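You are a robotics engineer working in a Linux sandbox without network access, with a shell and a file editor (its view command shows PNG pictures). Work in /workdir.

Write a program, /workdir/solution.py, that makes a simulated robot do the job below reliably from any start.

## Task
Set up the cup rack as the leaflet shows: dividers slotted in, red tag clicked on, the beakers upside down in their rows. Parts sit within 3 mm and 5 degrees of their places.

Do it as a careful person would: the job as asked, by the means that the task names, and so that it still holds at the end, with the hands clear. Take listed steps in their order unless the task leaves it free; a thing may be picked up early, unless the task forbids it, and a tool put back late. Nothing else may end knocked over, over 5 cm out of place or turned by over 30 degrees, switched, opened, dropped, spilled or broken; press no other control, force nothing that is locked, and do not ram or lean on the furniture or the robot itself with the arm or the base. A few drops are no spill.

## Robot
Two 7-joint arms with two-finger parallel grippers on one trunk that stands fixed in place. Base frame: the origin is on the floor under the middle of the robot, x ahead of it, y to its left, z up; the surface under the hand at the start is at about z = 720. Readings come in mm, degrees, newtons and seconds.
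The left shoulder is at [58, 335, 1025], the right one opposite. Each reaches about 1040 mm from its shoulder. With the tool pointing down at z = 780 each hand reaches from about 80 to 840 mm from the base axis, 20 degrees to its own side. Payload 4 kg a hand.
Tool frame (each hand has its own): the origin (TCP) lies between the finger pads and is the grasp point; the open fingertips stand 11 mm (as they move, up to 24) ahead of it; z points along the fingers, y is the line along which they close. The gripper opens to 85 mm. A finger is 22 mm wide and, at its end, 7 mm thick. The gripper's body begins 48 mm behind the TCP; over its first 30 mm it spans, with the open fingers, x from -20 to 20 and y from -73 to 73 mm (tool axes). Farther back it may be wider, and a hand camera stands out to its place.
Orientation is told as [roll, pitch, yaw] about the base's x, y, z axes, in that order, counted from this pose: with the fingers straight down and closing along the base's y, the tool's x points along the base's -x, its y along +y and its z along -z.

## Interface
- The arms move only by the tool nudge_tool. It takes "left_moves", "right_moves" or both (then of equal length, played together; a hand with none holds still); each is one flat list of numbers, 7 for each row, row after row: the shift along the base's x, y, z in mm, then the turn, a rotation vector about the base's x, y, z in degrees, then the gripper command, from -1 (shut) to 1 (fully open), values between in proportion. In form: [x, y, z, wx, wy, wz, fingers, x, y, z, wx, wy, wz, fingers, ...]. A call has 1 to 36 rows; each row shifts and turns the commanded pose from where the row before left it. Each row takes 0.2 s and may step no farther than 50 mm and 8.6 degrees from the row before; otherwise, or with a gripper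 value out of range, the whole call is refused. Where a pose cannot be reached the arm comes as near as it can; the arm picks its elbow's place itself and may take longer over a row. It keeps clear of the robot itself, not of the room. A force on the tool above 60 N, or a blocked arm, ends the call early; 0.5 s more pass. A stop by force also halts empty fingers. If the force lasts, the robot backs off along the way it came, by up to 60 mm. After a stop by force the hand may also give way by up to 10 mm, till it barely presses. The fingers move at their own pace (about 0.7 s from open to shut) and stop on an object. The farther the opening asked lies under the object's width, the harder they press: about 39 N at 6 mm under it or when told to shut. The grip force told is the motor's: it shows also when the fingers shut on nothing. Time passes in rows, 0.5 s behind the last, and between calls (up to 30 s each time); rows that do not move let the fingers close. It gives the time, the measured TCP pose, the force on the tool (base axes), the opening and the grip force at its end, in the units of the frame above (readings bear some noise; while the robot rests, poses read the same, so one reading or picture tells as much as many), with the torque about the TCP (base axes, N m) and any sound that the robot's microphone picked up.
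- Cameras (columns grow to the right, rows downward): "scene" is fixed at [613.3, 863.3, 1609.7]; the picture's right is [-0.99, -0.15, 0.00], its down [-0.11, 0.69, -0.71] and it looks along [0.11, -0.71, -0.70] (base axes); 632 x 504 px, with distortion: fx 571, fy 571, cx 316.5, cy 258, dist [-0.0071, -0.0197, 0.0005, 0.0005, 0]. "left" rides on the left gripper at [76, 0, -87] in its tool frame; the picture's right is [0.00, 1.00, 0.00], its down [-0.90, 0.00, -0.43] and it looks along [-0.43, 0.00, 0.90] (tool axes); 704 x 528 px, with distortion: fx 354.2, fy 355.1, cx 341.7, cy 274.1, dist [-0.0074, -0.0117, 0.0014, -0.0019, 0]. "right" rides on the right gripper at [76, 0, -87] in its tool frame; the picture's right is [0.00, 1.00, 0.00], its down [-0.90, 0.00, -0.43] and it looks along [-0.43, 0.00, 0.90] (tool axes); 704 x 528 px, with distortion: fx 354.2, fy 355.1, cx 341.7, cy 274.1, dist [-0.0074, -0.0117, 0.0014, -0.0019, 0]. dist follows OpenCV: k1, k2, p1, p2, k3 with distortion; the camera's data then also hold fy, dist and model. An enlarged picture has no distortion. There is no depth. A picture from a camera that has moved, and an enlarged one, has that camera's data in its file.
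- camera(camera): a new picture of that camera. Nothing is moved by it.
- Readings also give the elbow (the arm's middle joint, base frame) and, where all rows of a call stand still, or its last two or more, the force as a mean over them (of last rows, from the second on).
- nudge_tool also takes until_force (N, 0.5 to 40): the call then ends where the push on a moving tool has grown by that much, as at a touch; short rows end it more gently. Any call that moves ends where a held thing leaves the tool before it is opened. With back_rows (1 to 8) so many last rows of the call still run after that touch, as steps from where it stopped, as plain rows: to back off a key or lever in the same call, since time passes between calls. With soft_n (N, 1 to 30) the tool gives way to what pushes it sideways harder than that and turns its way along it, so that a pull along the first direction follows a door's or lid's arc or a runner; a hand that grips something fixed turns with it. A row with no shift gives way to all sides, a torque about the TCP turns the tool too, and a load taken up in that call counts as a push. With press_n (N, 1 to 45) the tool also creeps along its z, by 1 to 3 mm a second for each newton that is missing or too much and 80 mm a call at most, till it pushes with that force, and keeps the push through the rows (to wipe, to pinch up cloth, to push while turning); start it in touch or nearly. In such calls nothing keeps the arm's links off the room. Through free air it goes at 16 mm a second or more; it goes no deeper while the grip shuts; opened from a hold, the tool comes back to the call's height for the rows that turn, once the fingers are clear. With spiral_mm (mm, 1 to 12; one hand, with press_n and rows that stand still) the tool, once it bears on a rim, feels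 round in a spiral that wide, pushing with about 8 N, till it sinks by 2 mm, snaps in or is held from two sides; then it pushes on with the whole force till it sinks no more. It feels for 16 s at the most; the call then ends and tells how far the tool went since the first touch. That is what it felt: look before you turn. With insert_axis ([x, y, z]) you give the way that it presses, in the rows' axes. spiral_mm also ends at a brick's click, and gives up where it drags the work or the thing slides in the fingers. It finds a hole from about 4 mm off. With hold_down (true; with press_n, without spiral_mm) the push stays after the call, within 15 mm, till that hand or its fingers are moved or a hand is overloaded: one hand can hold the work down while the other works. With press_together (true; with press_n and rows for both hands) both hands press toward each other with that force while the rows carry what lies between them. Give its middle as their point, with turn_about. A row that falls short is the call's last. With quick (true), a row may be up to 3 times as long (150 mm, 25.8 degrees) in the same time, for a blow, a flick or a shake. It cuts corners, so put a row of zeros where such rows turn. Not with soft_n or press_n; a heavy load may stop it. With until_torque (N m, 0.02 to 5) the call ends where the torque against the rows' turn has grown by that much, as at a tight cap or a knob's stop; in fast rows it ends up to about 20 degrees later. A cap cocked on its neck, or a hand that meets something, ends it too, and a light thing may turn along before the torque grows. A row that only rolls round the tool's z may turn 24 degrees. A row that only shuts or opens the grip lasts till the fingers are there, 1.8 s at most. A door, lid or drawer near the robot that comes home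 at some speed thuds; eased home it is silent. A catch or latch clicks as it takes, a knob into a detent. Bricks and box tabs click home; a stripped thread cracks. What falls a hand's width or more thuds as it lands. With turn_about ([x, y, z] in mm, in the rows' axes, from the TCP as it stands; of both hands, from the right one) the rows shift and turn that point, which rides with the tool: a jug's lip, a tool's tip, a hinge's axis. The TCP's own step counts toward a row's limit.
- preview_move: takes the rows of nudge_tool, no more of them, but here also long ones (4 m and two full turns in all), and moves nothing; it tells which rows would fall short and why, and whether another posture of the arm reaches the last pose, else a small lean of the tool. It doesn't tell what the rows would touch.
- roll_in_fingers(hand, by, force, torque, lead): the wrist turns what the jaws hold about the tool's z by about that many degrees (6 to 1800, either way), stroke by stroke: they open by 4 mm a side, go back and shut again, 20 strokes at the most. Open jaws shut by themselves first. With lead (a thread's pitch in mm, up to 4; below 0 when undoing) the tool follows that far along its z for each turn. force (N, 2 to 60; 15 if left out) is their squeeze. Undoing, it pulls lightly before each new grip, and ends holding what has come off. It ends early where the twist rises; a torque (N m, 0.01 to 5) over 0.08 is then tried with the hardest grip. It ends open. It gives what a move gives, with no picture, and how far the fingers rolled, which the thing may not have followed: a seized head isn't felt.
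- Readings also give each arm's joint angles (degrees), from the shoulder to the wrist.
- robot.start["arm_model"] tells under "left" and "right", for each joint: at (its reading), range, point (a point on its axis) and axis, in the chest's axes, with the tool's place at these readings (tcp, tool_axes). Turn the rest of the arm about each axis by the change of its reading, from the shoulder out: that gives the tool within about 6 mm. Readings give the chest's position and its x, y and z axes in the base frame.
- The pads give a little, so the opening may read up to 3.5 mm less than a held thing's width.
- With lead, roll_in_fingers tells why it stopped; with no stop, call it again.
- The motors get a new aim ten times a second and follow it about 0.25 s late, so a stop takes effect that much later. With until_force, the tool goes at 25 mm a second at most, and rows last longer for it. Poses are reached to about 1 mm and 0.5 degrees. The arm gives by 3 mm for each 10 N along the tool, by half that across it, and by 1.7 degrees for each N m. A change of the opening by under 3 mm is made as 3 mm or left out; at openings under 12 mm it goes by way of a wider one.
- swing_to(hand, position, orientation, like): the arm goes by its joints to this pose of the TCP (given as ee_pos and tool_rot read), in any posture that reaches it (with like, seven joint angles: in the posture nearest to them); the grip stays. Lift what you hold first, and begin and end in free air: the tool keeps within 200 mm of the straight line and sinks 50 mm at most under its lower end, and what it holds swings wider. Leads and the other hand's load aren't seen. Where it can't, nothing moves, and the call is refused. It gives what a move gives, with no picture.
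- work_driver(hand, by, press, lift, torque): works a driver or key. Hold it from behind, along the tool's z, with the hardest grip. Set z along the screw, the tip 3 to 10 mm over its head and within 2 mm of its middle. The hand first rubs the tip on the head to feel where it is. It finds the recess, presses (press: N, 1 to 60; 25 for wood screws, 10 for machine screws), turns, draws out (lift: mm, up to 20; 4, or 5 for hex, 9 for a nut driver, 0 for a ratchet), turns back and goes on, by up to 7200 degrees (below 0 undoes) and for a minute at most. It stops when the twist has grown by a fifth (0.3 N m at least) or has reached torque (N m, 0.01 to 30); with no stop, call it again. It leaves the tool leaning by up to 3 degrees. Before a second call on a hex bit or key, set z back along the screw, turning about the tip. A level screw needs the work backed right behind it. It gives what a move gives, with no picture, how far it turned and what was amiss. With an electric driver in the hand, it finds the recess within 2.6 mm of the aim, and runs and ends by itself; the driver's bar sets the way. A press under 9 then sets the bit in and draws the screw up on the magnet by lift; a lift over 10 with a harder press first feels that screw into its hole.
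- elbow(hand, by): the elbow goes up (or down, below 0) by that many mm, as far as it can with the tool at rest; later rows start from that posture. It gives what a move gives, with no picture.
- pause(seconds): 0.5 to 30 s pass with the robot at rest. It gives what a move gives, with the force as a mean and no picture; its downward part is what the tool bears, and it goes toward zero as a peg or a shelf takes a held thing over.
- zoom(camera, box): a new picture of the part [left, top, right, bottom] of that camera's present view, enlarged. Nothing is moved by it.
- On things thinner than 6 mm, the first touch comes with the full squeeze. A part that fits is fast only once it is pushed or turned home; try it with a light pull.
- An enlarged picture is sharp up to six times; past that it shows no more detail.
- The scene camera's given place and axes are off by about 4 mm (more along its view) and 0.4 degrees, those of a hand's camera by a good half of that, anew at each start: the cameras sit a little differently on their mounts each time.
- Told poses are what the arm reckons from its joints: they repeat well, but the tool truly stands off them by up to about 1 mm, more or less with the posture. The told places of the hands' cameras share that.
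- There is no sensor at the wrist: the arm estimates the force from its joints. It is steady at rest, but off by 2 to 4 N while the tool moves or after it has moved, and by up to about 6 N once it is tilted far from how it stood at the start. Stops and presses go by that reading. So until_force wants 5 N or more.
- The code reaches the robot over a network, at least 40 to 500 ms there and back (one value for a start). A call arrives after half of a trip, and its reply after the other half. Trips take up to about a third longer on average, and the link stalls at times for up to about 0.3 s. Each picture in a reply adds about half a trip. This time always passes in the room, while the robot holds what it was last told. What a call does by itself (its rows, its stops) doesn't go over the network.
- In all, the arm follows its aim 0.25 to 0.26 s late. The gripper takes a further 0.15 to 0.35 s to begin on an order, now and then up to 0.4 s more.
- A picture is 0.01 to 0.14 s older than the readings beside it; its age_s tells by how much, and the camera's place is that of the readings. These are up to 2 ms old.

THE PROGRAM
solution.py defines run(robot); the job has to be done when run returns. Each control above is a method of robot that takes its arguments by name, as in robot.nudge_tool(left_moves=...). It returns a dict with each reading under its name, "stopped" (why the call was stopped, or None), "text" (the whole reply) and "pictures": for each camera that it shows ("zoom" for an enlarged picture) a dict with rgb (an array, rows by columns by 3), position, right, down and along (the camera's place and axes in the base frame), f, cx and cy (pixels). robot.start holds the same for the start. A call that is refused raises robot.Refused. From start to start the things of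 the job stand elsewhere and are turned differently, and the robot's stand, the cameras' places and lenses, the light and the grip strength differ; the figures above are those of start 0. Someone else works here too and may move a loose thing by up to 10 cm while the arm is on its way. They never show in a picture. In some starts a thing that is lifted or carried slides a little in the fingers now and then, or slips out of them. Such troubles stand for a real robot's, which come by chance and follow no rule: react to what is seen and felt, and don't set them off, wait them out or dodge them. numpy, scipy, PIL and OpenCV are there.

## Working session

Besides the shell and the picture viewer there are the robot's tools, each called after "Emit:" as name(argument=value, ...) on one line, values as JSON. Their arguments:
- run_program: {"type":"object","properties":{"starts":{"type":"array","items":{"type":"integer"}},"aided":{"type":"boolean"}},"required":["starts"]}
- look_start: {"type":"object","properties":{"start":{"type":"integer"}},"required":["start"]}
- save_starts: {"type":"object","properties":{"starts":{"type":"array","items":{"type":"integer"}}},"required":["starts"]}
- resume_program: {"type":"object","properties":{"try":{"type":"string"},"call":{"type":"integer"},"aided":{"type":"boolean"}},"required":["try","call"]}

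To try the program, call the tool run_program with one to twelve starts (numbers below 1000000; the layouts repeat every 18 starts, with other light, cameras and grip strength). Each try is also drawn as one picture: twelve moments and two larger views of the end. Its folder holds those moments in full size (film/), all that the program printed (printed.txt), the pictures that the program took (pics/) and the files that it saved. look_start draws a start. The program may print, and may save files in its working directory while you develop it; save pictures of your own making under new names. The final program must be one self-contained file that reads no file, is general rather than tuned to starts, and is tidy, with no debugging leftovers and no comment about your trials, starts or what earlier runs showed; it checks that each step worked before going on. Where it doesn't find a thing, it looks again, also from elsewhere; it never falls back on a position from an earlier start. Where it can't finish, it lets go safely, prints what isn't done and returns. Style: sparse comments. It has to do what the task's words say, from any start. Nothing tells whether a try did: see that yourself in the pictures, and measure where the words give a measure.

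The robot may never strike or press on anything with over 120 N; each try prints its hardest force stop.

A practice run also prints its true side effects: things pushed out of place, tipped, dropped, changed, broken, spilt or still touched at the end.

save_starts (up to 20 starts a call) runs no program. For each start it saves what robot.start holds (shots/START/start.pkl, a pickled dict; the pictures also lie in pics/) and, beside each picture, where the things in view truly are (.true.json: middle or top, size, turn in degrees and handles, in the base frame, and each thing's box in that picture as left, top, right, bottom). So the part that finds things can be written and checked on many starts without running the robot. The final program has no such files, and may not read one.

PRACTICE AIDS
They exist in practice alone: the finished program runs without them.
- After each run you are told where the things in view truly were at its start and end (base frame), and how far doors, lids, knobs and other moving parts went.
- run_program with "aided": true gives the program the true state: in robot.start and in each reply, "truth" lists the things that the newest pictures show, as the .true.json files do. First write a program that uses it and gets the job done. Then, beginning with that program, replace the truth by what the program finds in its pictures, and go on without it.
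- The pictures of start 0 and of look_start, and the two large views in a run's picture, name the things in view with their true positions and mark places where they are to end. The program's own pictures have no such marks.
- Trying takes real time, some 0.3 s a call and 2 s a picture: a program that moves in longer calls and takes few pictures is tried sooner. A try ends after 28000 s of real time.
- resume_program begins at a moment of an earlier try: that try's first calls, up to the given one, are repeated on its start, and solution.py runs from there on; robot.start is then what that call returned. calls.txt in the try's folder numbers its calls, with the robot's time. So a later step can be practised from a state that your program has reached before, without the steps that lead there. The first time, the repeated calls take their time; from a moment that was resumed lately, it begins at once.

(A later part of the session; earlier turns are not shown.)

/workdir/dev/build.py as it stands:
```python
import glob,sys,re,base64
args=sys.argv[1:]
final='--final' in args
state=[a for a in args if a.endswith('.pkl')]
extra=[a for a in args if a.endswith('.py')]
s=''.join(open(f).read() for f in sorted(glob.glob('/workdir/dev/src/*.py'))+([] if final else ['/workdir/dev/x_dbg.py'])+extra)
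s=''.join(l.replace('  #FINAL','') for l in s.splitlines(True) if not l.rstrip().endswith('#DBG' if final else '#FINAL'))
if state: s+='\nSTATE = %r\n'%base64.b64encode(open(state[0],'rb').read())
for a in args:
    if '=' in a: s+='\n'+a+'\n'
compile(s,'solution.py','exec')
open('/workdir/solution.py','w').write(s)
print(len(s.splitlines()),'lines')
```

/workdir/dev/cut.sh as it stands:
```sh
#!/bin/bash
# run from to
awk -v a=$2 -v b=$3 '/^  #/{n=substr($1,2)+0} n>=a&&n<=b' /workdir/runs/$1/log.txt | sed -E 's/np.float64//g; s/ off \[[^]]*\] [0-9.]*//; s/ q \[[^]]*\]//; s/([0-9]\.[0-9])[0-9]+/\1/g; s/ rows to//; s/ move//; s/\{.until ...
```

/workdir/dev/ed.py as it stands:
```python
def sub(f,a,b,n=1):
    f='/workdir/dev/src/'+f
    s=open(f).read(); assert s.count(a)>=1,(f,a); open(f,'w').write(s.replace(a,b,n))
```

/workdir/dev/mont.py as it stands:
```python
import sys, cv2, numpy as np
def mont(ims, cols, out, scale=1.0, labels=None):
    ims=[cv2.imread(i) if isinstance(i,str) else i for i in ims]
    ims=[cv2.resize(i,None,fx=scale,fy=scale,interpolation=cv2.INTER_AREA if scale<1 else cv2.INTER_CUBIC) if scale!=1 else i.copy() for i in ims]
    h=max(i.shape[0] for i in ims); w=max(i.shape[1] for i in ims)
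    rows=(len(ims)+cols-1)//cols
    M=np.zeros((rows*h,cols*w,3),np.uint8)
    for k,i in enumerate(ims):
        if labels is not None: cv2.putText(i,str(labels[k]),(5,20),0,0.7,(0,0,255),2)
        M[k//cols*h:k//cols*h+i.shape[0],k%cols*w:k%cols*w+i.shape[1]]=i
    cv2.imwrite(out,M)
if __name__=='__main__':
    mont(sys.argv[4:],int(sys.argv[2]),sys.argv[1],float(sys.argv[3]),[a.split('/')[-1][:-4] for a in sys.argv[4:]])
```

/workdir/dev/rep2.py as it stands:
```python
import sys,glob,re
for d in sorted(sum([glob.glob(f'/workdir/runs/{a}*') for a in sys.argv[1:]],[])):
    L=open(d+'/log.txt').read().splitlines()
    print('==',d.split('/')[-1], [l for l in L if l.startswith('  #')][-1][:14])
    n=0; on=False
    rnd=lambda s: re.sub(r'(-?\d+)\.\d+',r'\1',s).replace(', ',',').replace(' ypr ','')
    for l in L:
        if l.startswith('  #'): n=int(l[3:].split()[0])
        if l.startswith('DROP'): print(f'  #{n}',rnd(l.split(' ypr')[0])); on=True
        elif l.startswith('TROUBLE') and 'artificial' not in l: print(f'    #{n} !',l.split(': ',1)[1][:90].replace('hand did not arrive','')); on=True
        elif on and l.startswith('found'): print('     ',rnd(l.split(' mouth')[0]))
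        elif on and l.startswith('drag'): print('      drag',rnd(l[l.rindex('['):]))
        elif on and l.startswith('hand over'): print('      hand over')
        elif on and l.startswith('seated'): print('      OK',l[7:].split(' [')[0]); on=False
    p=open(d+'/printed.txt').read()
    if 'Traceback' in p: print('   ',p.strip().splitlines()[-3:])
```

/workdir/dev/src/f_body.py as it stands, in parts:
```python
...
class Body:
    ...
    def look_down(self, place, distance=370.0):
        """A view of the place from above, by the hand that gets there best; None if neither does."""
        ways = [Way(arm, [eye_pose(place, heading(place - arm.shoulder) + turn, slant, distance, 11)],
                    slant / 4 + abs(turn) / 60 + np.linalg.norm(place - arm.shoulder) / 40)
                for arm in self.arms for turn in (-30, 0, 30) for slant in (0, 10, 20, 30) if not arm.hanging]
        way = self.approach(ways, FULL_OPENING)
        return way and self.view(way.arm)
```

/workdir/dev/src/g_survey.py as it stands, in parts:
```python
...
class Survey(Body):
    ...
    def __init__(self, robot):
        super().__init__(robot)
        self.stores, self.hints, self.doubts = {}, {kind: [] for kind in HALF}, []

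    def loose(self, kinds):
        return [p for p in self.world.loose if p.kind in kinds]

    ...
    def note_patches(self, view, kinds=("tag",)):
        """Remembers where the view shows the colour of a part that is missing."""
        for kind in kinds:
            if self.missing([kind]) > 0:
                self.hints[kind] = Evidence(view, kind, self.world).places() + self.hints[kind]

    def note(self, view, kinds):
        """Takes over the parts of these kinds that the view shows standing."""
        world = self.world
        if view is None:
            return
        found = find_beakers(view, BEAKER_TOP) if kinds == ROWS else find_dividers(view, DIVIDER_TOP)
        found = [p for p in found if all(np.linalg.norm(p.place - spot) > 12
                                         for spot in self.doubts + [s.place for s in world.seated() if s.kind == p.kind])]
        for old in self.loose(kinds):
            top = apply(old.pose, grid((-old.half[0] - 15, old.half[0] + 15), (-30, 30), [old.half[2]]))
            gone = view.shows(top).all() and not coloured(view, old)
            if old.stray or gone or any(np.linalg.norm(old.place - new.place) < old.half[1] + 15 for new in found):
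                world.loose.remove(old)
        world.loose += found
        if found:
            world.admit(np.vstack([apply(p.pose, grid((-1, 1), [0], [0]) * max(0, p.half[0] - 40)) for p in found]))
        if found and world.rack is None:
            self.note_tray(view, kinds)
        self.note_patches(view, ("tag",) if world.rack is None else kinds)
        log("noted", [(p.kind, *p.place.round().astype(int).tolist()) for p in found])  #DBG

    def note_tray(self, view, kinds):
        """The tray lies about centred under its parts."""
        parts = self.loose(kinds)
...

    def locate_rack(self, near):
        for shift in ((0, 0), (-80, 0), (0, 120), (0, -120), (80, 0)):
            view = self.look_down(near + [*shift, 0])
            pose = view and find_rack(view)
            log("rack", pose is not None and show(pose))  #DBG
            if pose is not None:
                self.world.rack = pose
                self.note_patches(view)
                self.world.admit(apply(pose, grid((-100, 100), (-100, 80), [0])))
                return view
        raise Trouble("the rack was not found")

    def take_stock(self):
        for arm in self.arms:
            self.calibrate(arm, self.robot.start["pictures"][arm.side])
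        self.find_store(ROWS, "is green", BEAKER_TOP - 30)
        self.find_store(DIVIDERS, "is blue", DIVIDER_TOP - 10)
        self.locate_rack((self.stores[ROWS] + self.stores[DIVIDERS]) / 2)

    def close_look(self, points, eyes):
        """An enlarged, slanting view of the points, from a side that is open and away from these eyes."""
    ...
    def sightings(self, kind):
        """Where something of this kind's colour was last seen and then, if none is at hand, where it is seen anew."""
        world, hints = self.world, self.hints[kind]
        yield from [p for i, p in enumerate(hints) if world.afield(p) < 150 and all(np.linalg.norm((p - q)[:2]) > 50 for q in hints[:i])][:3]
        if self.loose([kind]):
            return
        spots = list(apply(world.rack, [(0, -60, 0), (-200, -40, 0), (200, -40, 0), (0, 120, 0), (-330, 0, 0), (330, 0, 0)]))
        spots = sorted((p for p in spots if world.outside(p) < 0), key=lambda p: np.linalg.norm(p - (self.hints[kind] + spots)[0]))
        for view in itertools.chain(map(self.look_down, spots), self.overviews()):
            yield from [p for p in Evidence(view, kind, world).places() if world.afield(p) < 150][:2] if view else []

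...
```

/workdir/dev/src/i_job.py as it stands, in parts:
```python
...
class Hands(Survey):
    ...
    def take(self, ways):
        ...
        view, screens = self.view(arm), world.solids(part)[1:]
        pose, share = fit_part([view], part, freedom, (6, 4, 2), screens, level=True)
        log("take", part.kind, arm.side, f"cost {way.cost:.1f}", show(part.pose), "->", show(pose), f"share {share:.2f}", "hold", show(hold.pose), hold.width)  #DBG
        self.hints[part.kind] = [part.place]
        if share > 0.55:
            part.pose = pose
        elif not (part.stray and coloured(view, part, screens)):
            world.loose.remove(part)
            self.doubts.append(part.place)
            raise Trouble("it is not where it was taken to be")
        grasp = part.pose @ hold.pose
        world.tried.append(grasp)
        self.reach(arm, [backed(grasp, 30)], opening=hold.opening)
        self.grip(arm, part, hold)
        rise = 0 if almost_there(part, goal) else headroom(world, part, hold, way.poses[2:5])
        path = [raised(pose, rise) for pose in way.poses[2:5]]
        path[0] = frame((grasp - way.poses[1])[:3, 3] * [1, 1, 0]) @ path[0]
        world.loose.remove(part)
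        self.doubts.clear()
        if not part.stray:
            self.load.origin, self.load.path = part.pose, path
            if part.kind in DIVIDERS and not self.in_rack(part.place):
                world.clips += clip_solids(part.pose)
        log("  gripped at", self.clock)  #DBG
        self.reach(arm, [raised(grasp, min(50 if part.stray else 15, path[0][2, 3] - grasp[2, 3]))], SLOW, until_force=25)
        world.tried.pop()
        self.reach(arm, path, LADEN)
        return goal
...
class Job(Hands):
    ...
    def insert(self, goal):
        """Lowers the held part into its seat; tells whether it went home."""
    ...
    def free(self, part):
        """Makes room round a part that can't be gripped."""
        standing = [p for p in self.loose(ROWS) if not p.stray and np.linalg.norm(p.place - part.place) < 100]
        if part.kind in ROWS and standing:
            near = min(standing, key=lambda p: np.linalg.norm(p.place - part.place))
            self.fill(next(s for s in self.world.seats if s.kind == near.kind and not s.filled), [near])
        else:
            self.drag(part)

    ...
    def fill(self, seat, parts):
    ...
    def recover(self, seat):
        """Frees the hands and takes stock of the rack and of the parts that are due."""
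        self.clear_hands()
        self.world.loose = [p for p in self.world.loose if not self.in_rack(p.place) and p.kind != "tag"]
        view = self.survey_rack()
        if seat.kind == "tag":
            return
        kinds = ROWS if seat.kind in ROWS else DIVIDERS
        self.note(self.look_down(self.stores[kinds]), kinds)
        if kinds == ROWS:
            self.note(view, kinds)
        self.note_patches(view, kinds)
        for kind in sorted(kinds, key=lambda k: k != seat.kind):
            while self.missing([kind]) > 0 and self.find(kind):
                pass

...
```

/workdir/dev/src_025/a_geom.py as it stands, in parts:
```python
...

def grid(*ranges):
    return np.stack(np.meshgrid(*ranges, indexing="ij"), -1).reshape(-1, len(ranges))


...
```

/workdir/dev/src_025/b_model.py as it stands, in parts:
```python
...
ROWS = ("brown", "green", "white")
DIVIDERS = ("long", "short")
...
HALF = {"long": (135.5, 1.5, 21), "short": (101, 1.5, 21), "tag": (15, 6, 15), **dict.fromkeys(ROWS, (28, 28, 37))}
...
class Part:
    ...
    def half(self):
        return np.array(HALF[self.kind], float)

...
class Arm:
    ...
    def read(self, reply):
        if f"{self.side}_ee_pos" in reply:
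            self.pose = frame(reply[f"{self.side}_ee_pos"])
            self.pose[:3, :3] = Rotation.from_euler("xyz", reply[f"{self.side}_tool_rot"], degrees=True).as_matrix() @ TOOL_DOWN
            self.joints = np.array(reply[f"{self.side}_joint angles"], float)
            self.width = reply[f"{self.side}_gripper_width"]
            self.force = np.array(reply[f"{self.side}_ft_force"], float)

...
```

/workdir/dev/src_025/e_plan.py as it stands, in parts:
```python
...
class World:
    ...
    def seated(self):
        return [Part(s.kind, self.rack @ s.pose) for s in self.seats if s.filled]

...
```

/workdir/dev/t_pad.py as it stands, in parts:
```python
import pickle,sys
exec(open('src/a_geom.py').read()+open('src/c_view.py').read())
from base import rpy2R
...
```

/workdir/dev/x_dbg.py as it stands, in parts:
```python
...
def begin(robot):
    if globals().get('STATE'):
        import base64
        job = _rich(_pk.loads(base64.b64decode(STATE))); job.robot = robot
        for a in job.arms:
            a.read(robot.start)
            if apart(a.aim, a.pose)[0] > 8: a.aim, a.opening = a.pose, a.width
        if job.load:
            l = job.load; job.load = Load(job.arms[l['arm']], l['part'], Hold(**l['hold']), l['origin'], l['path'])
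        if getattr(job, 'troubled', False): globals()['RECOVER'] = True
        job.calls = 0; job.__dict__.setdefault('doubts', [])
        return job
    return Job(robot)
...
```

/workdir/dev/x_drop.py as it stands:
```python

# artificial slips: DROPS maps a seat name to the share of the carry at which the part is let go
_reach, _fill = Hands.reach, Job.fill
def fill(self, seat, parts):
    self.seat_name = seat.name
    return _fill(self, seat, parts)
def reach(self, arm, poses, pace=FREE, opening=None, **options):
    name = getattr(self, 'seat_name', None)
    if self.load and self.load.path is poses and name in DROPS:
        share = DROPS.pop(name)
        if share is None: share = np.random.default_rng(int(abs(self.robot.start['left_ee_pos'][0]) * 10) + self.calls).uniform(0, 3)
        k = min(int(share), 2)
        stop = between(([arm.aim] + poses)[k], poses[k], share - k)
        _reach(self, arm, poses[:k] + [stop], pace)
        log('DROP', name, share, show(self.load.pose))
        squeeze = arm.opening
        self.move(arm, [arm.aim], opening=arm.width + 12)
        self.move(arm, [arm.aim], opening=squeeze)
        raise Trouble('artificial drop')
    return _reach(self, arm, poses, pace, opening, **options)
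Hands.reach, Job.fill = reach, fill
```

```bash
cd /workdir && dev/cut.sh 027_start7 30 80 140 | grep -vE "^ (rack|side view)|^CHECK" | head -60; python3 dev/mont.py /tmp/m.png 3 0.55 $(ls runs/027_start7/fit_0[4-7]*.jpg | sed -n '3p;4p;7p;8p;11p;12p')
```

```text
 #31 834.1 right 7 [389.7 -685. 846.9] w 56.7 F [0.1 -2. -1.7] 
take green right cost 2.3 [392.9,-688.2,763.7] ypr [-0.0,-0.0,-0.0] -> [393.3,-690.1,764.2] ypr [-0.0,-0.0,0.0] share 0.9 hold [-3.2,3.2,37.
 #33 835.4 right 1 [390.1 -686.9 831.6] w 56.7 F [0.4 -2.1 -1.1] 
 #34 837.3 right 6 [390.1 -686.9 801.6] w 56.7 F [-1.7 -0.5 -1.7] uf8 
 #35 838.6 right 1 [390.1 -686.9 801.6] w 45.8 F [-0.2 -0.6 0.7] 
 gripped at 838.6
 #36 839.9 right 3 [390.1 -686.9 816.6] w 45.8 F [-0.1 0.2 -1.4] uf25 
 #37 842.9 right 12 [506.4 -518.6 860.4] w 35.3 F [0. -1.3 -1.9] stopped in row 11 (right hand): the held thing left the tool; the commanded
TROUBLE green beaker 4: the right hand did not arrive (stopped in row 11 (right hand): the held thing left the tool; the commanded pose is n
 #38 844.0 right 1 [492.5 -538.7 859.9] w 57.0 F [-0.1 -1.1 -1.8] 
 #39 845.2 right 3 [492.5 -538.6 889.9] w 57.0 F [-0.8 -2. -1.1] 
 #40 846.2 right 1 [492.5 -538.6 899.9] w 57.0 F [-1.7 -3.1 -2.9] 
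 #41 847.8 right 4 [533.2 -435.9 1035.9] w 85.0 F [1. -2.6 -1.3] 
 #43 852.3 right 7 [330.5 -626.8 1036.7] w 85.0 F [0.1 -1.2 -2.6] 
noted [('white',234,-645,762),('white',285,-590,762),('white',335,-535,762),('white',342,-744,761)]
noted [('green',482,-565,766),('white',335,-537,763)]
 #45 856.0 right 6 [477.9 -562.2 846.9] w 58.4 F [-0.6 -2.7 -1.8] 
take green right cost 2.2 [481.8,-564.5,765.7] ypr [-0.0,0.0,-0.0] -> [481.8,-565.5,763.6] ypr [-0.0,0.0,-0.0] share 0.6 hold [-3.9,2.2,37.3
 #47 857.1 right 1 [477.9 -563.3 831. ] w 58.4 F [0.1 -1.6 -0.8] 
 #48 859.0 right 6 [477.9 -563.3 801. ] w 58.4 F [0.8 -3.8 -1. ] uf8 
 #49 860.5 right 1 [477.9 -563.3 801. ] w 50.0 F [-2.2 -6.9 2.2] 
TROUBLE green beaker 4: the fingers did not close on it
 #50 862.7 right 1 [477.9 -563.3 801. ] w 59.5 F [-0.4 -0.6 -0.8] 
 #51 864.0 right 3 [477.9 -563.3 846.9] w 59.5 F [-0.2 -2.4 -1.4] 
 #52 865.9 right 6 [533.1 -435.4 1035.5] w 85.0 F [1.3 -4.3 -1.4] 
 #54 870.9 right 7 [330.5 -626.8 1036.7] w 85.0 F [-0.6 -0.7 -1.7] 
noted [('white',235,-645,763),('white',285,-590,762),('white',336,-535,762),('white',343,-744,762)]
noted [('green',481,-566,766),('white',336,-537,764)]
 #56 875.1 right 6 [477.6 -563.2 846.9] w 58.4 F [0.6 -1.8 -2.5] 
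take green right cost 2.4 [480.8,-566.4,765.9] ypr [-0.0,0.0,-0.0] -> [480.4,-565.6,763.9] ypr [-0.0,0.0,-0.0] share 0.8 hold [-3.2,3.2,37.3
 #58 877.0 right 1 [477.2 -562.4 831.3] w 58.4 F [0.6 -1.4 -1. ] 
 #59 878.9 right 6 [477.2 -562.4 801.3] w 58.4 F [-0.1 -2.1 -2.4] uf8 
 #60 880.2 right 1 [477.2 -562.4 801.3] w 48.3 F [-4.1 -3.6 1.5] 
 gripped at 880.2
 #61 882.1 right 3 [477.2 -562.4 816.3] w 45.5 F [-3.1 -2.1 -3.2] uf25 
 #62 883.4 right 8 [506.8 -517.9 860.4] w 37.4 F [0.1 -2.6 -2.3] stopped in row 4 (right hand): the held thing left the tool; the commanded 
TROUBLE green beaker 4: the right hand did not arrive (stopped in row 4 (right hand): the held thing left the tool; the commanded pose is no
 #63 884.5 right 1 [484.6 -550.7 861. ] w 59.1 F [0.3 -2.4 -2.5] 
 #64 885.8 right 3 [484.6 -550.7 891. ] w 59.1 F [-0.4 -1.8 -0.9] 
 #65 886.7 right 1 [484.6 -550.7 901. ] w 59.1 F [0.8 -1.7 -1.5] 
 #66 889.3 right 5 [533.7 -435.5 1035.6] w 85.0 F [-1. -1.3 -1.8] 
 #68 893.6 right 7 [330.5 -626.8 1036.7] w 85.0 F [-2.2 -1.2 -2.3] 
noted [('white',234,-645,762),('white',285,-590,762),('white',335,-536,762),('white',342,-744,761)]
noted [('green',480,-562,766),('white',335,-537,763)]
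 #70 897.3 right 6 [476.8 -559. 846.9] w 58.4 F [-2.5 -1. -1.8] 
take green right cost 2.4 [480.0,-562.2,765.7] ypr [-0.0,0.0,-0.0] -> [480.5,-561.5,764.7] ypr [-0.0,0.0,-0.0] share 0.6 hold [-3.2,3.2,37.3
 #72 899.3 right 1 [477.3 -558.4 832.1] w 58.4 F [-1. -3.3 -1.3] 
 #73 901.1 right 6 [477.3 -558.4 802.1] w 58.8 F [-0.9 -3.2 1.8] uf8 
 #74 902.6 right 1 [477.3 -558.4 802.1] w 48.3 F [-8.2 -7.4 5.9] 
 gripped at 902.6
 #75 904.0 right 3 [477.3 -558.4 817.1] w 45.8 F [-5. -6.9 -4.8] uf25 
 #76 906.3 right 8 [506.5 -517.4 860.4] w 45.1 F [0.1 1.4 -1.5] 
 held [-0.7,-3.0,1.1] ypr [0.0,0.0,-0.0] share 0.7 views 1
 #78 909.8 right 2 [504.7 -519.1 855.1] w 45.1 F [-0.2 -2. -2.4] 
 #79 911.1 right 10 [504.7 -519.1 809.1] w 45.1 F [0.5 -2.5 -0.8] uf8 stopped in row 3 (right hand)
 #80 912.0 right 1 [505.2 -518.9 860.4] w 45.1 F [-0.7 -2.8 -1.3] 
```

View /tmp/m.png

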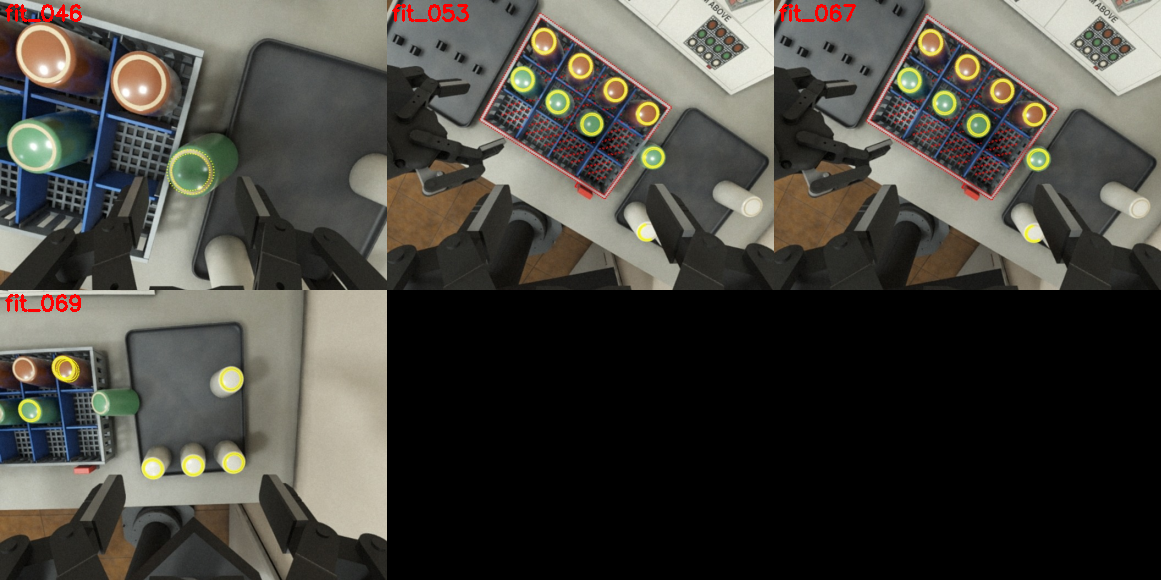

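```bash
cd /workdir && python3 - <<'E'
exec(open('dev/ed.py').read())
sub('g_survey.py','self.stores, self.hints, self.doubts = {}, {kind: [] for kind in HALF}, []','self.stores, self.stands, self.hints = {}, None, {kind: [] for kind in HALF}')
sub('g_survey.py','''        found = [p for p in found if all(np.linalg.norm(p.place - spot) > 12
                                         for spot in self.doubts + [s.place for s in world.seated() if s.kind == p.kind])]
''','''        # A part that isn't where one stood at first may lean, and needs a close look.
        moved = [p for p in found if self.stands is not None and not near(p.place, self.stands, 8)]
        found = [p for p in found if p not in moved]
''')
sub('g_survey.py','''or any(np.linalg.norm(old.place - new.place) < old.half[1] + 15 for new in found):''','''or near(old.place, [p.place for p in found], old.half[1] + 15):''')
sub('g_survey.py','''        self.note_patches(view, ("tag",) if world.rack is None else kinds)
''','''        self.note_patches(view, ("tag",) if world.rack is None else kinds)
        for part in moved:
            if not near(part.place, [p.place for p in world.loose + world.seated() if p.kind == part.kind], 12):
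                self.hints[part.kind].insert(0, part.place)
''')
sub('g_survey.py','''        self.locate_rack((self.stores[ROWS] + self.stores[DIVIDERS]) / 2)
''','''        self.locate_rack((self.stores[ROWS] + self.stores[DIVIDERS]) / 2)
        self.stands = [p.place for p in self.world.loose]
''')
sub('g_survey.py','''and all(np.linalg.norm((p - q)[:2]) > 50 for q in hints[:i])][:3]''','''and not near(p, hints[:i], 50)][:3]''')
sub('g_survey.py','''    def locate_rack(self, near):''','''    def locate_rack(self, place):''')
sub('g_survey.py','''self.look_down(near + [*shift, 0])''','''self.look_down(place + [*shift, 0])''')
sub('a_geom.py','''def grid(*ranges):''','''def near(place, others, within):
    """Whether, seen from above, the place is that close to one of the others."""
    return any(np.linalg.norm((place - other)[:2]) < within for other in others)


def grid(*ranges):''')
sub('i_job.py','''            self.doubts.append(part.place)
''','''            self.stands = [spot for spot in self.stands if not near(spot, [part.place], 10)]
''')
sub('i_job.py','''        self.doubts.clear()
''','')
sub('i_job.py','''        if kinds == ROWS:
            self.note(view, kinds)
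        self.note_patches(view, kinds)
''','''        self.note(view, kinds)
''')
sub('i_job.py','''        standing = [p for p in self.loose(ROWS) if not p.stray and np.linalg.norm(p.place - part.place) < 100]
        if part.kind in ROWS and standing:
            near = min(standing, key=lambda p: np.linalg.norm(p.place - part.place))
            self.fill(next(s for s in self.world.seats if s.kind == near.kind and not s.filled), [near])
''','''        standing = [p for p in self.loose(ROWS) if not p.stray and near(p.place, [part.place], 100)]
        if part.kind in ROWS and standing:
            nearest = min(standing, key=lambda p: np.linalg.norm(p.place - part.place))
            self.fill(next(s for s in self.world.seats if s.kind == nearest.kind and not s.filled), [nearest])
''')
d=open('dev/x_dbg.py').read()
d=d.replace("job.__dict__.setdefault('doubts', [])","job.__dict__.setdefault('stands', [p.place for p in job.world.loose if not p.stray])")
open('dev/x_dbg.py','w').write(d)
E
grep -n "\bnear\b" dev/src/*.py | grep -v "near(" | cut -c1-150
```

```text
dev/src/c_view.py:132:    near = np.abs(ticks) / limit[:, None]
dev/src/c_view.py:133:    best = np.argmax(np.where(near <= 1, fall * (1 - 0.4 * near ** 2), -np.inf), axis=1)
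dev/src/d_find.py:155:        near = abs(across[:, k] + 499.5 - offset)
dev/src/d_find.py:156:        line, spots = spots[near < 2.5], spots[near > 5]
dev/src/d_find.py:247:        near = [s for s in world.solids() if s.distance(place) < 1.5 * span]
dev/src/d_find.py:248:        self.sunk = np.maximum(-1.5 - clearance(self.points, near), 0).reshape(*map(len, axes))
dev/src/e_plan.py:69:    near = [s for s in solids if len(points) and s.distance(points[::17]).min() < 25]
dev/src/e_plan.py:70:    return clearance(points, near).min() if near else 20.0
dev/src/e_plan.py:107:    """An easy pose near the place, with the wrist unwound."""
dev/src/e_plan.py:133:    near = bead_gaps(beads.reshape(-1, *beads.shape[2:]), obstacle).reshape(len(tracks), -1).min(1)
dev/src/e_plan.py:139:    return np.where(safe & (steps.max(1) < 45) & (stray < 40), cost, np.inf), near, beads
dev/src/e_plan.py:158:            costs, near, beads = track_costs(world, arm, tracks, other.now)
dev/src/e_plan.py:159:            costs += [w.cost + 6 * swing for w in tried] + np.where(near > min(25, bead_gaps(arm.now, other.now).min() - 2), 0, 
dev/src/g_survey.py:144:        """The part of this kind's colour that lies near the place in any way; None if there is none."""
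dev/src/h_grasp.py:253:            near = skin[np.linalg.norm((skin - spot)[:, :2], axis=1) < 10]
dev/src/h_grasp.py:254:            touch = pinch((*spot[:2], near[:, 2].max(initial=TABLE) + 11 * np.sin(np.radians(tilt))), towards, tilt, 0)
dev/src/h_grasp.py:256:            if len(near) and cost < np.inf:
dev/src/i_job.py:264:        """Views of a part near the rack, which is measured anew: the hand's own, and with `both` the other's."""
```

```bash
cd /workdir && sed -i -E 's/\bnear\(/close_to(/g' dev/src/*.py && grep -c "close_to(" dev/src/*.py | tr '\n' ' ' && python3 dev/build.py dev/x_drop.py 'DROPS={"back long divider":None,"middle short divider":None,"brown beaker 3":None,"green beaker 2":None,"white beaker 1":None,"white beaker 4":None}'
```

```text
dev/src/a_geom.py:1 dev/src/b_model.py:0 dev/src/c_view.py:0 dev/src/d_find.py:0 dev/src/e_plan.py:0 dev/src/f_body.py:0 dev/src/g_survey.py:4 dev/src/h_grasp.py:0 dev/src/i_job.py:2 2379 lines
```

Emit:
run_program(starts=[41,42,44,45,46,51], aided=true)

```text
start 41: the program ran to its end; ended at 1951 s after 803 calls; force stops 11, the hardest at 84 N; side effects: none; picture: runs/028_start41/film.png
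truly, at the start (base frame, mm): 
truly, at the end (base frame, mm): cup rack middle [718.0, -14.0, 747.0], turned -90.0 degrees; long divider middle [760.0, -14.0, 749.0], turned 90.0 degrees; long divider middle [691.0, -14.0, 749.0], turned 90.0 degrees; short divider middle [727.0, 55.0, 749.0], turned 180.0 degrees; short divider middle [726.0, -14.0, 749.0], turned 180.0 degrees; short divider middle [726.0, -84.0, 749.0], turned 180.0 degrees; espresso beaker middle [659.0, 19.0, 765.0], turned 29.0 degrees; espresso beaker middle [639.0, -523.0, 745.0], turned 102.0 degrees; espresso beaker middle [659.0, -48.0, 765.0], turned -70.0 degrees; espresso beaker middle [657.0, 90.0, 765.0], turned 44.0 degrees; espresso beaker middle [726.0, 90.0, 765.0], turned 27.0 degrees; espresso beaker middle [731.0, -121.0, 765.0], turned 14.0 degrees; espresso beaker middle [727.0, -50.0, 765.0], turned 14.0 degrees; espresso beaker middle [727.0, 19.0, 765.0], turned -45.0 degrees; espresso beaker middle [796.0, -49.0, 765.0], turned 166.0 degrees; espresso beaker middle [796.0, 19.0, 765.0], turned 28.0 degrees
the right hand did not arrive (out of reach)
white beaker 4: the right hand did not arrive (stopped in row 8 (right hand): the force on the tool passed its limit at 60 N (the readings are from after the stop); the commanded pose is now the measured one)
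white beaker 4: the right hand did not arrive (stopped in row 8 (right hand): the force on the tool passed its limit at 82 N (the readings are from after the stop); the commanded pose is now the measured one)
white beaker 4: the right hand did not arrive (stopped in row 8 (right hand): the force on the tool passed its limit at 84 N (the readings are from after the stop); the commanded pose is now the measured one)
white beaker 4: the right hand did not arrive (stopped in row 8 (right hand): the force on the tool passed its limit at 70 N (the readings are from after the stop); the commanded pose is now the measured one)
white beaker 4: the right hand did not arrive (stopped in row 8 (right hand): the force on the tool passed its limit at 83 N (the readings are from after the stop); the commanded pose is now the measured one)
white beaker 4: the right hand did not arrive (stopped in row 8 (right hand): the force on the tool passed its limit at 82 N (the readings are from after the stop); the commanded pose is now the measured one)
white beaker 4: the right hand did not arrive (stopped in row 8 (right hand): the force on the tool passed its limit at 74 N (the readings are from after the stop); the commanded pose is now the measured one)
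white beaker 4: the right hand did not arrive (stopped in row 8 (right hand): the force on the tool passed its limit at 82 N (the readings are from after the stop); the commanded pose is now the measured one)
white beaker 4: the right hand did not arrive (stopped in row 8 (right hand): the force on the tool passed its limit at 79 N (the readings are from after the stop); the commanded pose is now the measured one)
white beaker 4: the right hand did not arrive (stopped in row 8 (right hand): the force on the tool passed its limit at 77 N (the readings are from after the stop); the commanded pose is now the measured one)
white beaker 4: the right hand did not arrive (stopped in row 8 (right hand): the force on the tool passed its limit at 70 N (the readings are from after the stop); the commanded pose is now the measured one)
stopped: the white beaker 4 could not be put in
Traceback
the hands may not be clear: the right hand did not arrive (out of reach)
not done: white beaker 4

start 42: the program ran to its end; ended at 1374 s after 550 calls; force stops 0; side effects: none; picture: runs/028_start42/film.png
truly, at the start (base frame, mm): 
truly, at the end (base frame, mm): cup rack middle [705.0, 9.0, 747.0], turned -89.0 degrees; long divider middle [748.0, 9.0, 749.0], turned 91.0 degrees; long divider middle [679.0, 8.0, 749.0], turned 91.0 degrees; short divider middle [713.0, 77.0, 749.0], turned -179.0 degrees; short divider middle [713.0, 8.0, 749.0], turned -179.0 degrees; short divider middle [715.0, -60.0, 749.0], turned -179.0 degrees; espresso beaker middle [644.0, 44.0, 765.0], turned 29.0 degrees; espresso beaker middle [645.0, -95.0, 765.0], turned -121.0 degrees; espresso beaker middle [643.0, 111.0, 765.0], turned 40.0 degrees; espresso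 beaker middle [644.0, -25.0, 765.0], turned 45.0 degrees; espresso beaker middle [714.0, -94.0, 765.0], turned 29.0 degrees; espresso beaker middle [712.0, 113.0, 765.0], turned 44.0 degrees; espresso beaker middle [714.0, -25.0, 765.0], turned 29.0 degrees; espresso beaker middle [713.0, 43.0, 765.0], turned 26.0 degrees; espresso beaker middle [784.0, -93.0, 765.0], turned 29.0 degrees; espresso beaker middle [783.0, 45.0, 765.0], turned 30.0 degrees
back long divider: artificial drop
middle short divider: artificial drop
brown beaker 1: the right hand did not arrive (stopped in row 5 (right hand): the held thing left the tool; the commanded pose is now the measured one)
brown beaker 3: artificial drop
green beaker 2: artificial drop
white beaker 1: artificial drop
white beaker 1: it is not where it was taken to be
white beaker 4: it was not found
white beaker 4: the right hand did not arrive (stopped in row 5 (right hand): the held thing left the tool; the commanded pose is now the measured one)
the rack is set up

start 44: the program ran to its end; ended at 1763 s after 707 calls; force stops 0; side effects: none; picture: runs/028_start44/film.png
truly, at the start (base frame, mm): cup rack middle [717.0, -16.0, 747.0], turned -90.0 degrees; long divider middle [727.0, 356.0, 747.0], turned 180.0 degrees; long divider middle [727.0, 318.0, 747.0], turned 180.0 degrees; short divider middle [763.0, 278.0, 747.0], turned 180.0 degrees; short divider middle [763.0, 238.0, 747.0], turned 180.0 degrees; short divider middle [763.0, 198.0, 747.0], turned 180.0 degrees; espresso beaker middle [617.0, -306.0, 763.0], turned 0.0 degrees; espresso beaker middle [617.0, -232.0, 763.0], turned 0.0 degrees; espresso beaker middle [763.0, -380.0, 763.0], turned 0.0 degrees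; espresso beaker middle [617.0, -380.0, 763.0], turned 0.0 degrees; espresso beaker middle [836.0, -306.0, 763.0], turned 0.0 degrees; espresso beaker middle [836.0, -232.0, 763.0], turned 0.0 degrees; espresso beaker middle [763.0, -306.0, 763.0], turned 0.0 degrees; espresso beaker middle [763.0, -232.0, 763.0], turned 0.0 degrees; espresso beaker middle [690.0, -306.0, 763.0], turned 0.0 degrees; espresso beaker middle [690.0, -232.0, 763.0], turned 0.0 degrees
truly, at the end (base frame, mm): cup rack middle [718.0, -17.0, 747.0], turned -90.0 degrees; long divider middle [760.0, -17.0, 749.0], turned 90.0 degrees; long divider middle [692.0, -17.0, 749.0], turned 90.0 degrees; short divider middle [725.0, 52.0, 749.0], turned -180.0 degrees; short divider middle [725.0, -17.0, 749.0], turned -180.0 degrees; short divider middle [726.0, -86.0, 749.0], turned -180.0 degrees; espresso beaker middle [657.0, 18.0, 765.0], turned 30.0 degrees; espresso beaker middle [658.0, -52.0, 765.0], turned 15.0 degrees; espresso beaker middle [657.0, 86.0, 765.0], turned 61.0 degrees; espresso beaker middle [657.0, -120.0, 765.0], turned 45.0 degrees; espresso beaker middle [726.0, -120.0, 765.0], turned 30.0 degrees; espresso beaker middle [725.0, 87.0, 765.0], turned 31.0 degrees; espresso beaker middle [726.0, -52.0, 765.0], turned 30.0 degrees; espresso beaker middle [726.0, 18.0, 765.0], turned 37.0 degrees; espresso beaker middle [796.0, -121.0, 765.0], turned 32.0 degrees; espresso beaker middle [796.0, 17.0, 765.0], turned 37.0 degrees
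back long divider: artificial drop
back long divider: the right hand did not arrive (stopped in row 5 (right hand): the held thing left the tool; the commanded pose is now the measured one)
back long divider: the left hand did not arrive (out of reach)
middle short divider: artificial drop
brown beaker 3: artificial drop
green beaker 2: artificial drop
white beaker 1: artificial drop
white beaker 4: artificial drop
the rack is set up

start 45: the program ran to its end; ended at 1538 s after 713 calls; force stops 0; side effects: none; picture: runs/028_start45/film.png
truly, at the start (base frame, mm): cup rack middle [682.0, -116.0, 747.0], turned -90.0 degrees; long divider middle [723.0, 253.0, 747.0], turned -178.0 degrees; long divider middle [725.0, 215.0, 747.0], turned -178.0 degrees; short divider middle [762.0, 176.0, 747.0], turned -178.0 degrees; short divider middle [764.0, 136.0, 747.0], turned -178.0 degrees; short divider middle [765.0, 96.0, 747.0], turned -178.0 degrees; espresso beaker middle [617.0, -406.0, 763.0], turned 0.0 degrees; espresso beaker middle [617.0, -332.0, 763.0], turned 0.0 degrees; espresso beaker middle [763.0, -480.0, 763.0], turned 0.0 degrees; espresso beaker middle [617.0, -480.0, 763.0], turned 0.0 degrees; espresso beaker middle [836.0, -406.0, 763.0], turned 0.0 degrees; espresso beaker middle [836.0, -332.0, 763.0], turned 0.0 degrees; espresso beaker middle [763.0, -406.0, 763.0], turned 0.0 degrees; espresso beaker middle [763.0, -332.0, 763.0], turned 0.0 degrees; espresso beaker middle [690.0, -406.0, 763.0], turned 0.0 degrees; espresso beaker middle [690.0, -332.0, 763.0], turned 0.0 degrees
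truly, at the end (base frame, mm): cup rack middle [681.0, -115.0, 747.0], turned -90.0 degrees; long divider middle [655.0, -115.0, 749.0], turned 90.0 degrees; long divider middle [724.0, -115.0, 749.0], turned 90.0 degrees; short divider middle [689.0, -46.0, 749.0], turned -180.0 degrees; short divider middle [690.0, -116.0, 749.0], turned 180.0 degrees; short divider middle [689.0, -184.0, 749.0], turned 180.0 degrees; espresso beaker middle [620.0, -149.0, 765.0], turned 45.0 degrees; espresso beaker middle [620.0, -79.0, 765.0], turned 28.0 degrees; espresso beaker middle [621.0, -12.0, 765.0], turned 132.0 degrees; espresso beaker middle [621.0, -219.0, 765.0], turned 50.0 degrees; espresso beaker middle [689.0, -150.0, 765.0], turned 23.0 degrees; espresso beaker middle [689.0, -80.0, 765.0], turned 29.0 degrees; espresso beaker middle [689.0, -218.0, 765.0], turned 29.0 degrees; espresso beaker middle [689.0, -12.0, 765.0], turned 44.0 degrees; espresso beaker middle [759.0, -149.0, 765.0], turned 98.0 degrees; espresso beaker middle [759.0, -81.0, 765.0], turned 29.0 degrees
back long divider: artificial drop
back long divider: the left hand did not arrive (out of reach)
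middle short divider: artificial drop
brown beaker 3: artificial drop
brown beaker 3: it had to be freed first
brown beaker 4: the right hand did not arrive (stopped in row 6 (right hand): the held thing left the tool; the commanded pose is now the measured one)
green beaker 2: artificial drop
green beaker 2: the right hand did not arrive (stopped in row 4 (right hand): the held thing left the tool; the commanded pose is now the measured one)
white beaker 1: artificial drop
white beaker 4: artificial drop
white beaker 4: it is not where it was taken to be
white beaker 4: the right hand did not arrive (out of reach)
white beaker 4: the right hand did not arrive (out of reach)
white beaker 4: the right hand did not arrive (out of reach)
white beaker 4: the right hand did not arrive (out of reach)
white beaker 4: the right hand did not arrive (out of reach)
white beaker 4: the right hand did not arrive (out of reach)
the rack is set up

start 46: the program ran to its end; ended at 1216 s after 508 calls; force stops 0; side effects: none; picture: runs/028_start46/film.png
truly, at the start (base frame, mm): cup rack middle [717.0, -116.0, 747.0], turned -90.0 degrees; long divider middle [731.0, 269.0, 747.0], turned 179.0 degrees; long divider middle [731.0, 231.0, 747.0], turned 179.0 degrees; short divider middle [766.0, 190.0, 747.0], turned 179.0 degrees; short divider middle [766.0, 150.0, 747.0], turned 179.0 degrees; short divider middle [765.0, 110.0, 747.0], turned 179.0 degrees; espresso beaker middle [617.0, -406.0, 763.0], turned 0.0 degrees; espresso beaker middle [617.0, -332.0, 763.0], turned 0.0 degrees; espresso beaker middle [763.0, -480.0, 763.0], turned 0.0 degrees; espresso beaker middle [617.0, -480.0, 763.0], turned 0.0 degrees; espresso beaker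 middle [836.0, -406.0, 763.0], turned 0.0 degrees; espresso beaker middle [836.0, -332.0, 763.0], turned 0.0 degrees; espresso beaker middle [763.0, -406.0, 763.0], turned 0.0 degrees; espresso beaker middle [763.0, -332.0, 763.0], turned 0.0 degrees; espresso beaker middle [690.0, -406.0, 763.0], turned 0.0 degrees; espresso beaker middle [690.0, -332.0, 763.0], turned 0.0 degrees
truly, at the end (base frame, mm): cup rack middle [719.0, -110.0, 747.0], turned -90.0 degrees; long divider middle [763.0, -110.0, 749.0], turned 90.0 degrees; long divider middle [694.0, -110.0, 749.0], turned 90.0 degrees; short divider middle [729.0, -41.0, 749.0], turned 180.0 degrees; short divider middle [729.0, -111.0, 749.0], turned 180.0 degrees; short divider middle [728.0, -179.0, 749.0], turned 180.0 degrees; espresso beaker middle [659.0, -145.0, 765.0], turned 45.0 degrees; espresso beaker middle [659.0, -77.0, 765.0], turned 30.0 degrees; espresso beaker middle [659.0, -7.0, 765.0], turned 176.0 degrees; espresso beaker middle [659.0, -214.0, 765.0], turned 58.0 degrees; espresso beaker middle [728.0, -214.0, 765.0], turned 0.0 degrees; espresso beaker middle [729.0, -145.0, 765.0], turned 30.0 degrees; espresso beaker middle [728.0, -76.0, 765.0], turned 69.0 degrees; espresso beaker middle [729.0, -7.0, 765.0], turned 30.0 degrees; espresso beaker middle [798.0, -145.0, 765.0], turned 31.0 degrees; espresso beaker middle [797.0, -8.0, 765.0], turned 30.0 degrees
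back long divider: artificial drop
back long divider: the left hand did not arrive (out of reach)
middle short divider: artificial drop
brown beaker 3: artificial drop
green beaker 2: artificial drop
white beaker 1: artificial drop
white beaker 4: artificial drop
white beaker 4: the right hand did not arrive (stopped in row 2 (right hand): the held thing left the tool; the commanded pose is now the measured one)
the rack is set up

start 51: the program ran to its end; ended at 1482 s after 627 calls; force stops 0; side effects: none; picture: runs/028_start51/film.png
truly, at the start (base frame, mm): 
truly, at the end (base frame, mm): cup rack middle [567.0, -448.0, 747.0], turned -135.0 degrees; long divider middle [548.0, -429.0, 749.0], turned 45.0 degrees; long divider middle [597.0, -478.0, 749.0], turned 45.0 degrees; short divider middle [622.0, -405.0, 749.0], turned 135.0 degrees; short divider middle [573.0, -455.0, 749.0], turned 135.0 degrees; short divider middle [523.0, -502.0, 749.0], turned 135.0 degrees; espresso beaker middle [500.0, -428.0, 765.0], turned -6.0 degrees; espresso beaker middle [548.0, -380.0, 765.0], turned -38.0 degrees; espresso beaker middle [598.0, -331.0, 765.0], turned 32.0 degrees; espresso beaker middle [452.0, -477.0, 765.0], turned -20.0 degrees; espresso beaker middle [499.0, -527.0, 765.0], turned -23.0 degrees; espresso beaker middle [549.0, -477.0, 765.0], turned -9.0 degrees; espresso beaker middle [597.0, -429.0, 765.0], turned 12.0 degrees; espresso beaker middle [646.0, -380.0, 765.0], turned -7.0 degrees; espresso beaker middle [597.0, -526.0, 765.0], turned -13.0 degrees; espresso beaker middle [646.0, -477.0, 765.0], turned -38.0 degrees
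back long divider: artificial drop
middle short divider: artificial drop
middle short divider: no arm can bring it there
brown beaker 3: artificial drop
green beaker 2: artificial drop
white beaker 1: artificial drop
white beaker 4: artificial drop
white beaker 4: it is not where it was taken to be
the rack is set up
```

```bash
cd /workdir; python3 dev/rep2.py 028_start41 | cut -c1-120 | tail -32 | head -16; n=$(grep -n "passed its limit" runs/028_start41/log.txt | head -1 | cut -d: -f1); sed -n "$((n-8)),$((n+8))p" runs/028_start41/log.txt | sed -E 's/([0-9]\.[0-9])[0-9]+/\1/g; s/ +/ /g' | cut -c1-210; grep TRUE runs/028_*/log.txt
```

```text
      hand over
      OK brown beaker 3
  #360 DROP green beaker 2 1 [756,-152,851]
      found green [723,-111,781][121,49,23] stray
      OK green beaker 2
  #435 DROP white beaker 1 2 [703,-105,852]
      OK white beaker 1
    #528 ! the right  (out of reach)
      found white [662,-348,762][-73,0,0] 
    #580 ! the right  (out of reach)
      found white [656,-351,762][106,0,-0] 
    #618 ! the right  (out of reach)
      found white [658,-45,772][50,38,-174] stray
      hand over
      OK white beaker 3
    #680 ! it was not found
 #739 1800.4 move right 8 rows to [ 649.5 -519.4 845. ] off [-7.1 33. 0.2] 4.1 w 64.7 F [-20. 42.8 6.2] q [ 4. 52. 36. 71. -28. 64. 36.] 
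TROUBLE white beaker 4: the right hand did not arrive (out of reach)
CHECKPOINT 739
 #740 1803.7 move right 12 rows to [ 678.6 -35.7 1033.9] off [-1.1 1.4 -1.5] 0.5 w 85.3 F [-1.3 0.1 1.2] q [ 37. 46. 33. 45. -26. 80. 11.] 
 rack [725.3, -13.1, 716.9] ypr [-90.3, -0.1, 0.0] share 0.9
 #742 1808.6 move right 6 rows to [ 686.5 -295.4 1036.7] off [ 0.1 2.5 -1.5] 0.3 w 85.3 F [-0.4 0.7 1.2] q [ 22. 37. 38. 63. -26. 73. 16.] 
noted []
noted []
 #744 1813.4 move right 8 rows to [ 661.4 -552.4 883. ] off [ 6.7 74.7 41.6] 6.2 w 85.3 F [-0.4 2.1 1.7] q [ 8. 41. 39. 79. -33. 54. 24.] stopped in row 8 (right hand): the force on the tool passed its limit at
TROUBLE white beaker 4: the right hand did not arrive (stopped in row 8 (right hand): the force on the tool passed its limit at 60 N (the readings are from after the stop); the commanded pose is now the measure
CHECKPOINT 744
 #745 1817.6 move right 12 rows to [ 678.7 -35.7 1033.7] off [ 0.5 -1.4 0.8] 0.7 w 85.3 F [-1.6 1.3 0.7] q [ 35. 45. 30. 45. -24. 79. 11.] 
 rack [725.1, -13.2, 717.2] ypr [-90.3, -0.1, 0.0] share 0.9
 #747 1821.7 move right 6 rows to [ 686.5 -295.4 1036.7] off [-0.4 -2.4 1.4] 0.7 w 85.3 F [-1.1 0.5 2.5] q [ 21. 37. 37. 63. -26. 72. 16.] 
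noted []
noted []
 #749 1826.9 move right 8 rows to [ 661.8 -553.8 883. ] off [14.3 71.9 37. ] 4.7 w 83.5 F [-1.3 2.3 0.6] q [ 10. 40. 39. 83. -31. 45. 21.] stopped in row 8 (right hand): the force on the tool passed its limit a
runs/028_start42/log.txt:TRUE 68.0 1.4 68.0 1.0 1.1 0.1 1.1 1.7 0.2 2.2 2.5 1.8
runs/028_start44/log.txt:TRUE 69.1 1.8 68.2 1.2 0.5 0.7 0.6 0.5 0.9 1.0 1.3 0.8
runs/028_start45/log.txt:TRUE 68.7 0.4 1.6 68.5 1.4 1.0 0.3 0.9 1.0 1.3 0.1 1.8
runs/028_start46/log.txt:TRUE 1.4 67.8 0.5 68.8 0.4 0.7 0.5 0.6 0.8 1.5 0.7 0.6
runs/028_start51/log.txt:TRUE 67.6 1.6 1.2 68.7 1.0 0.6 1.4 0.4 1.0 0.8 1.1 1.6
```

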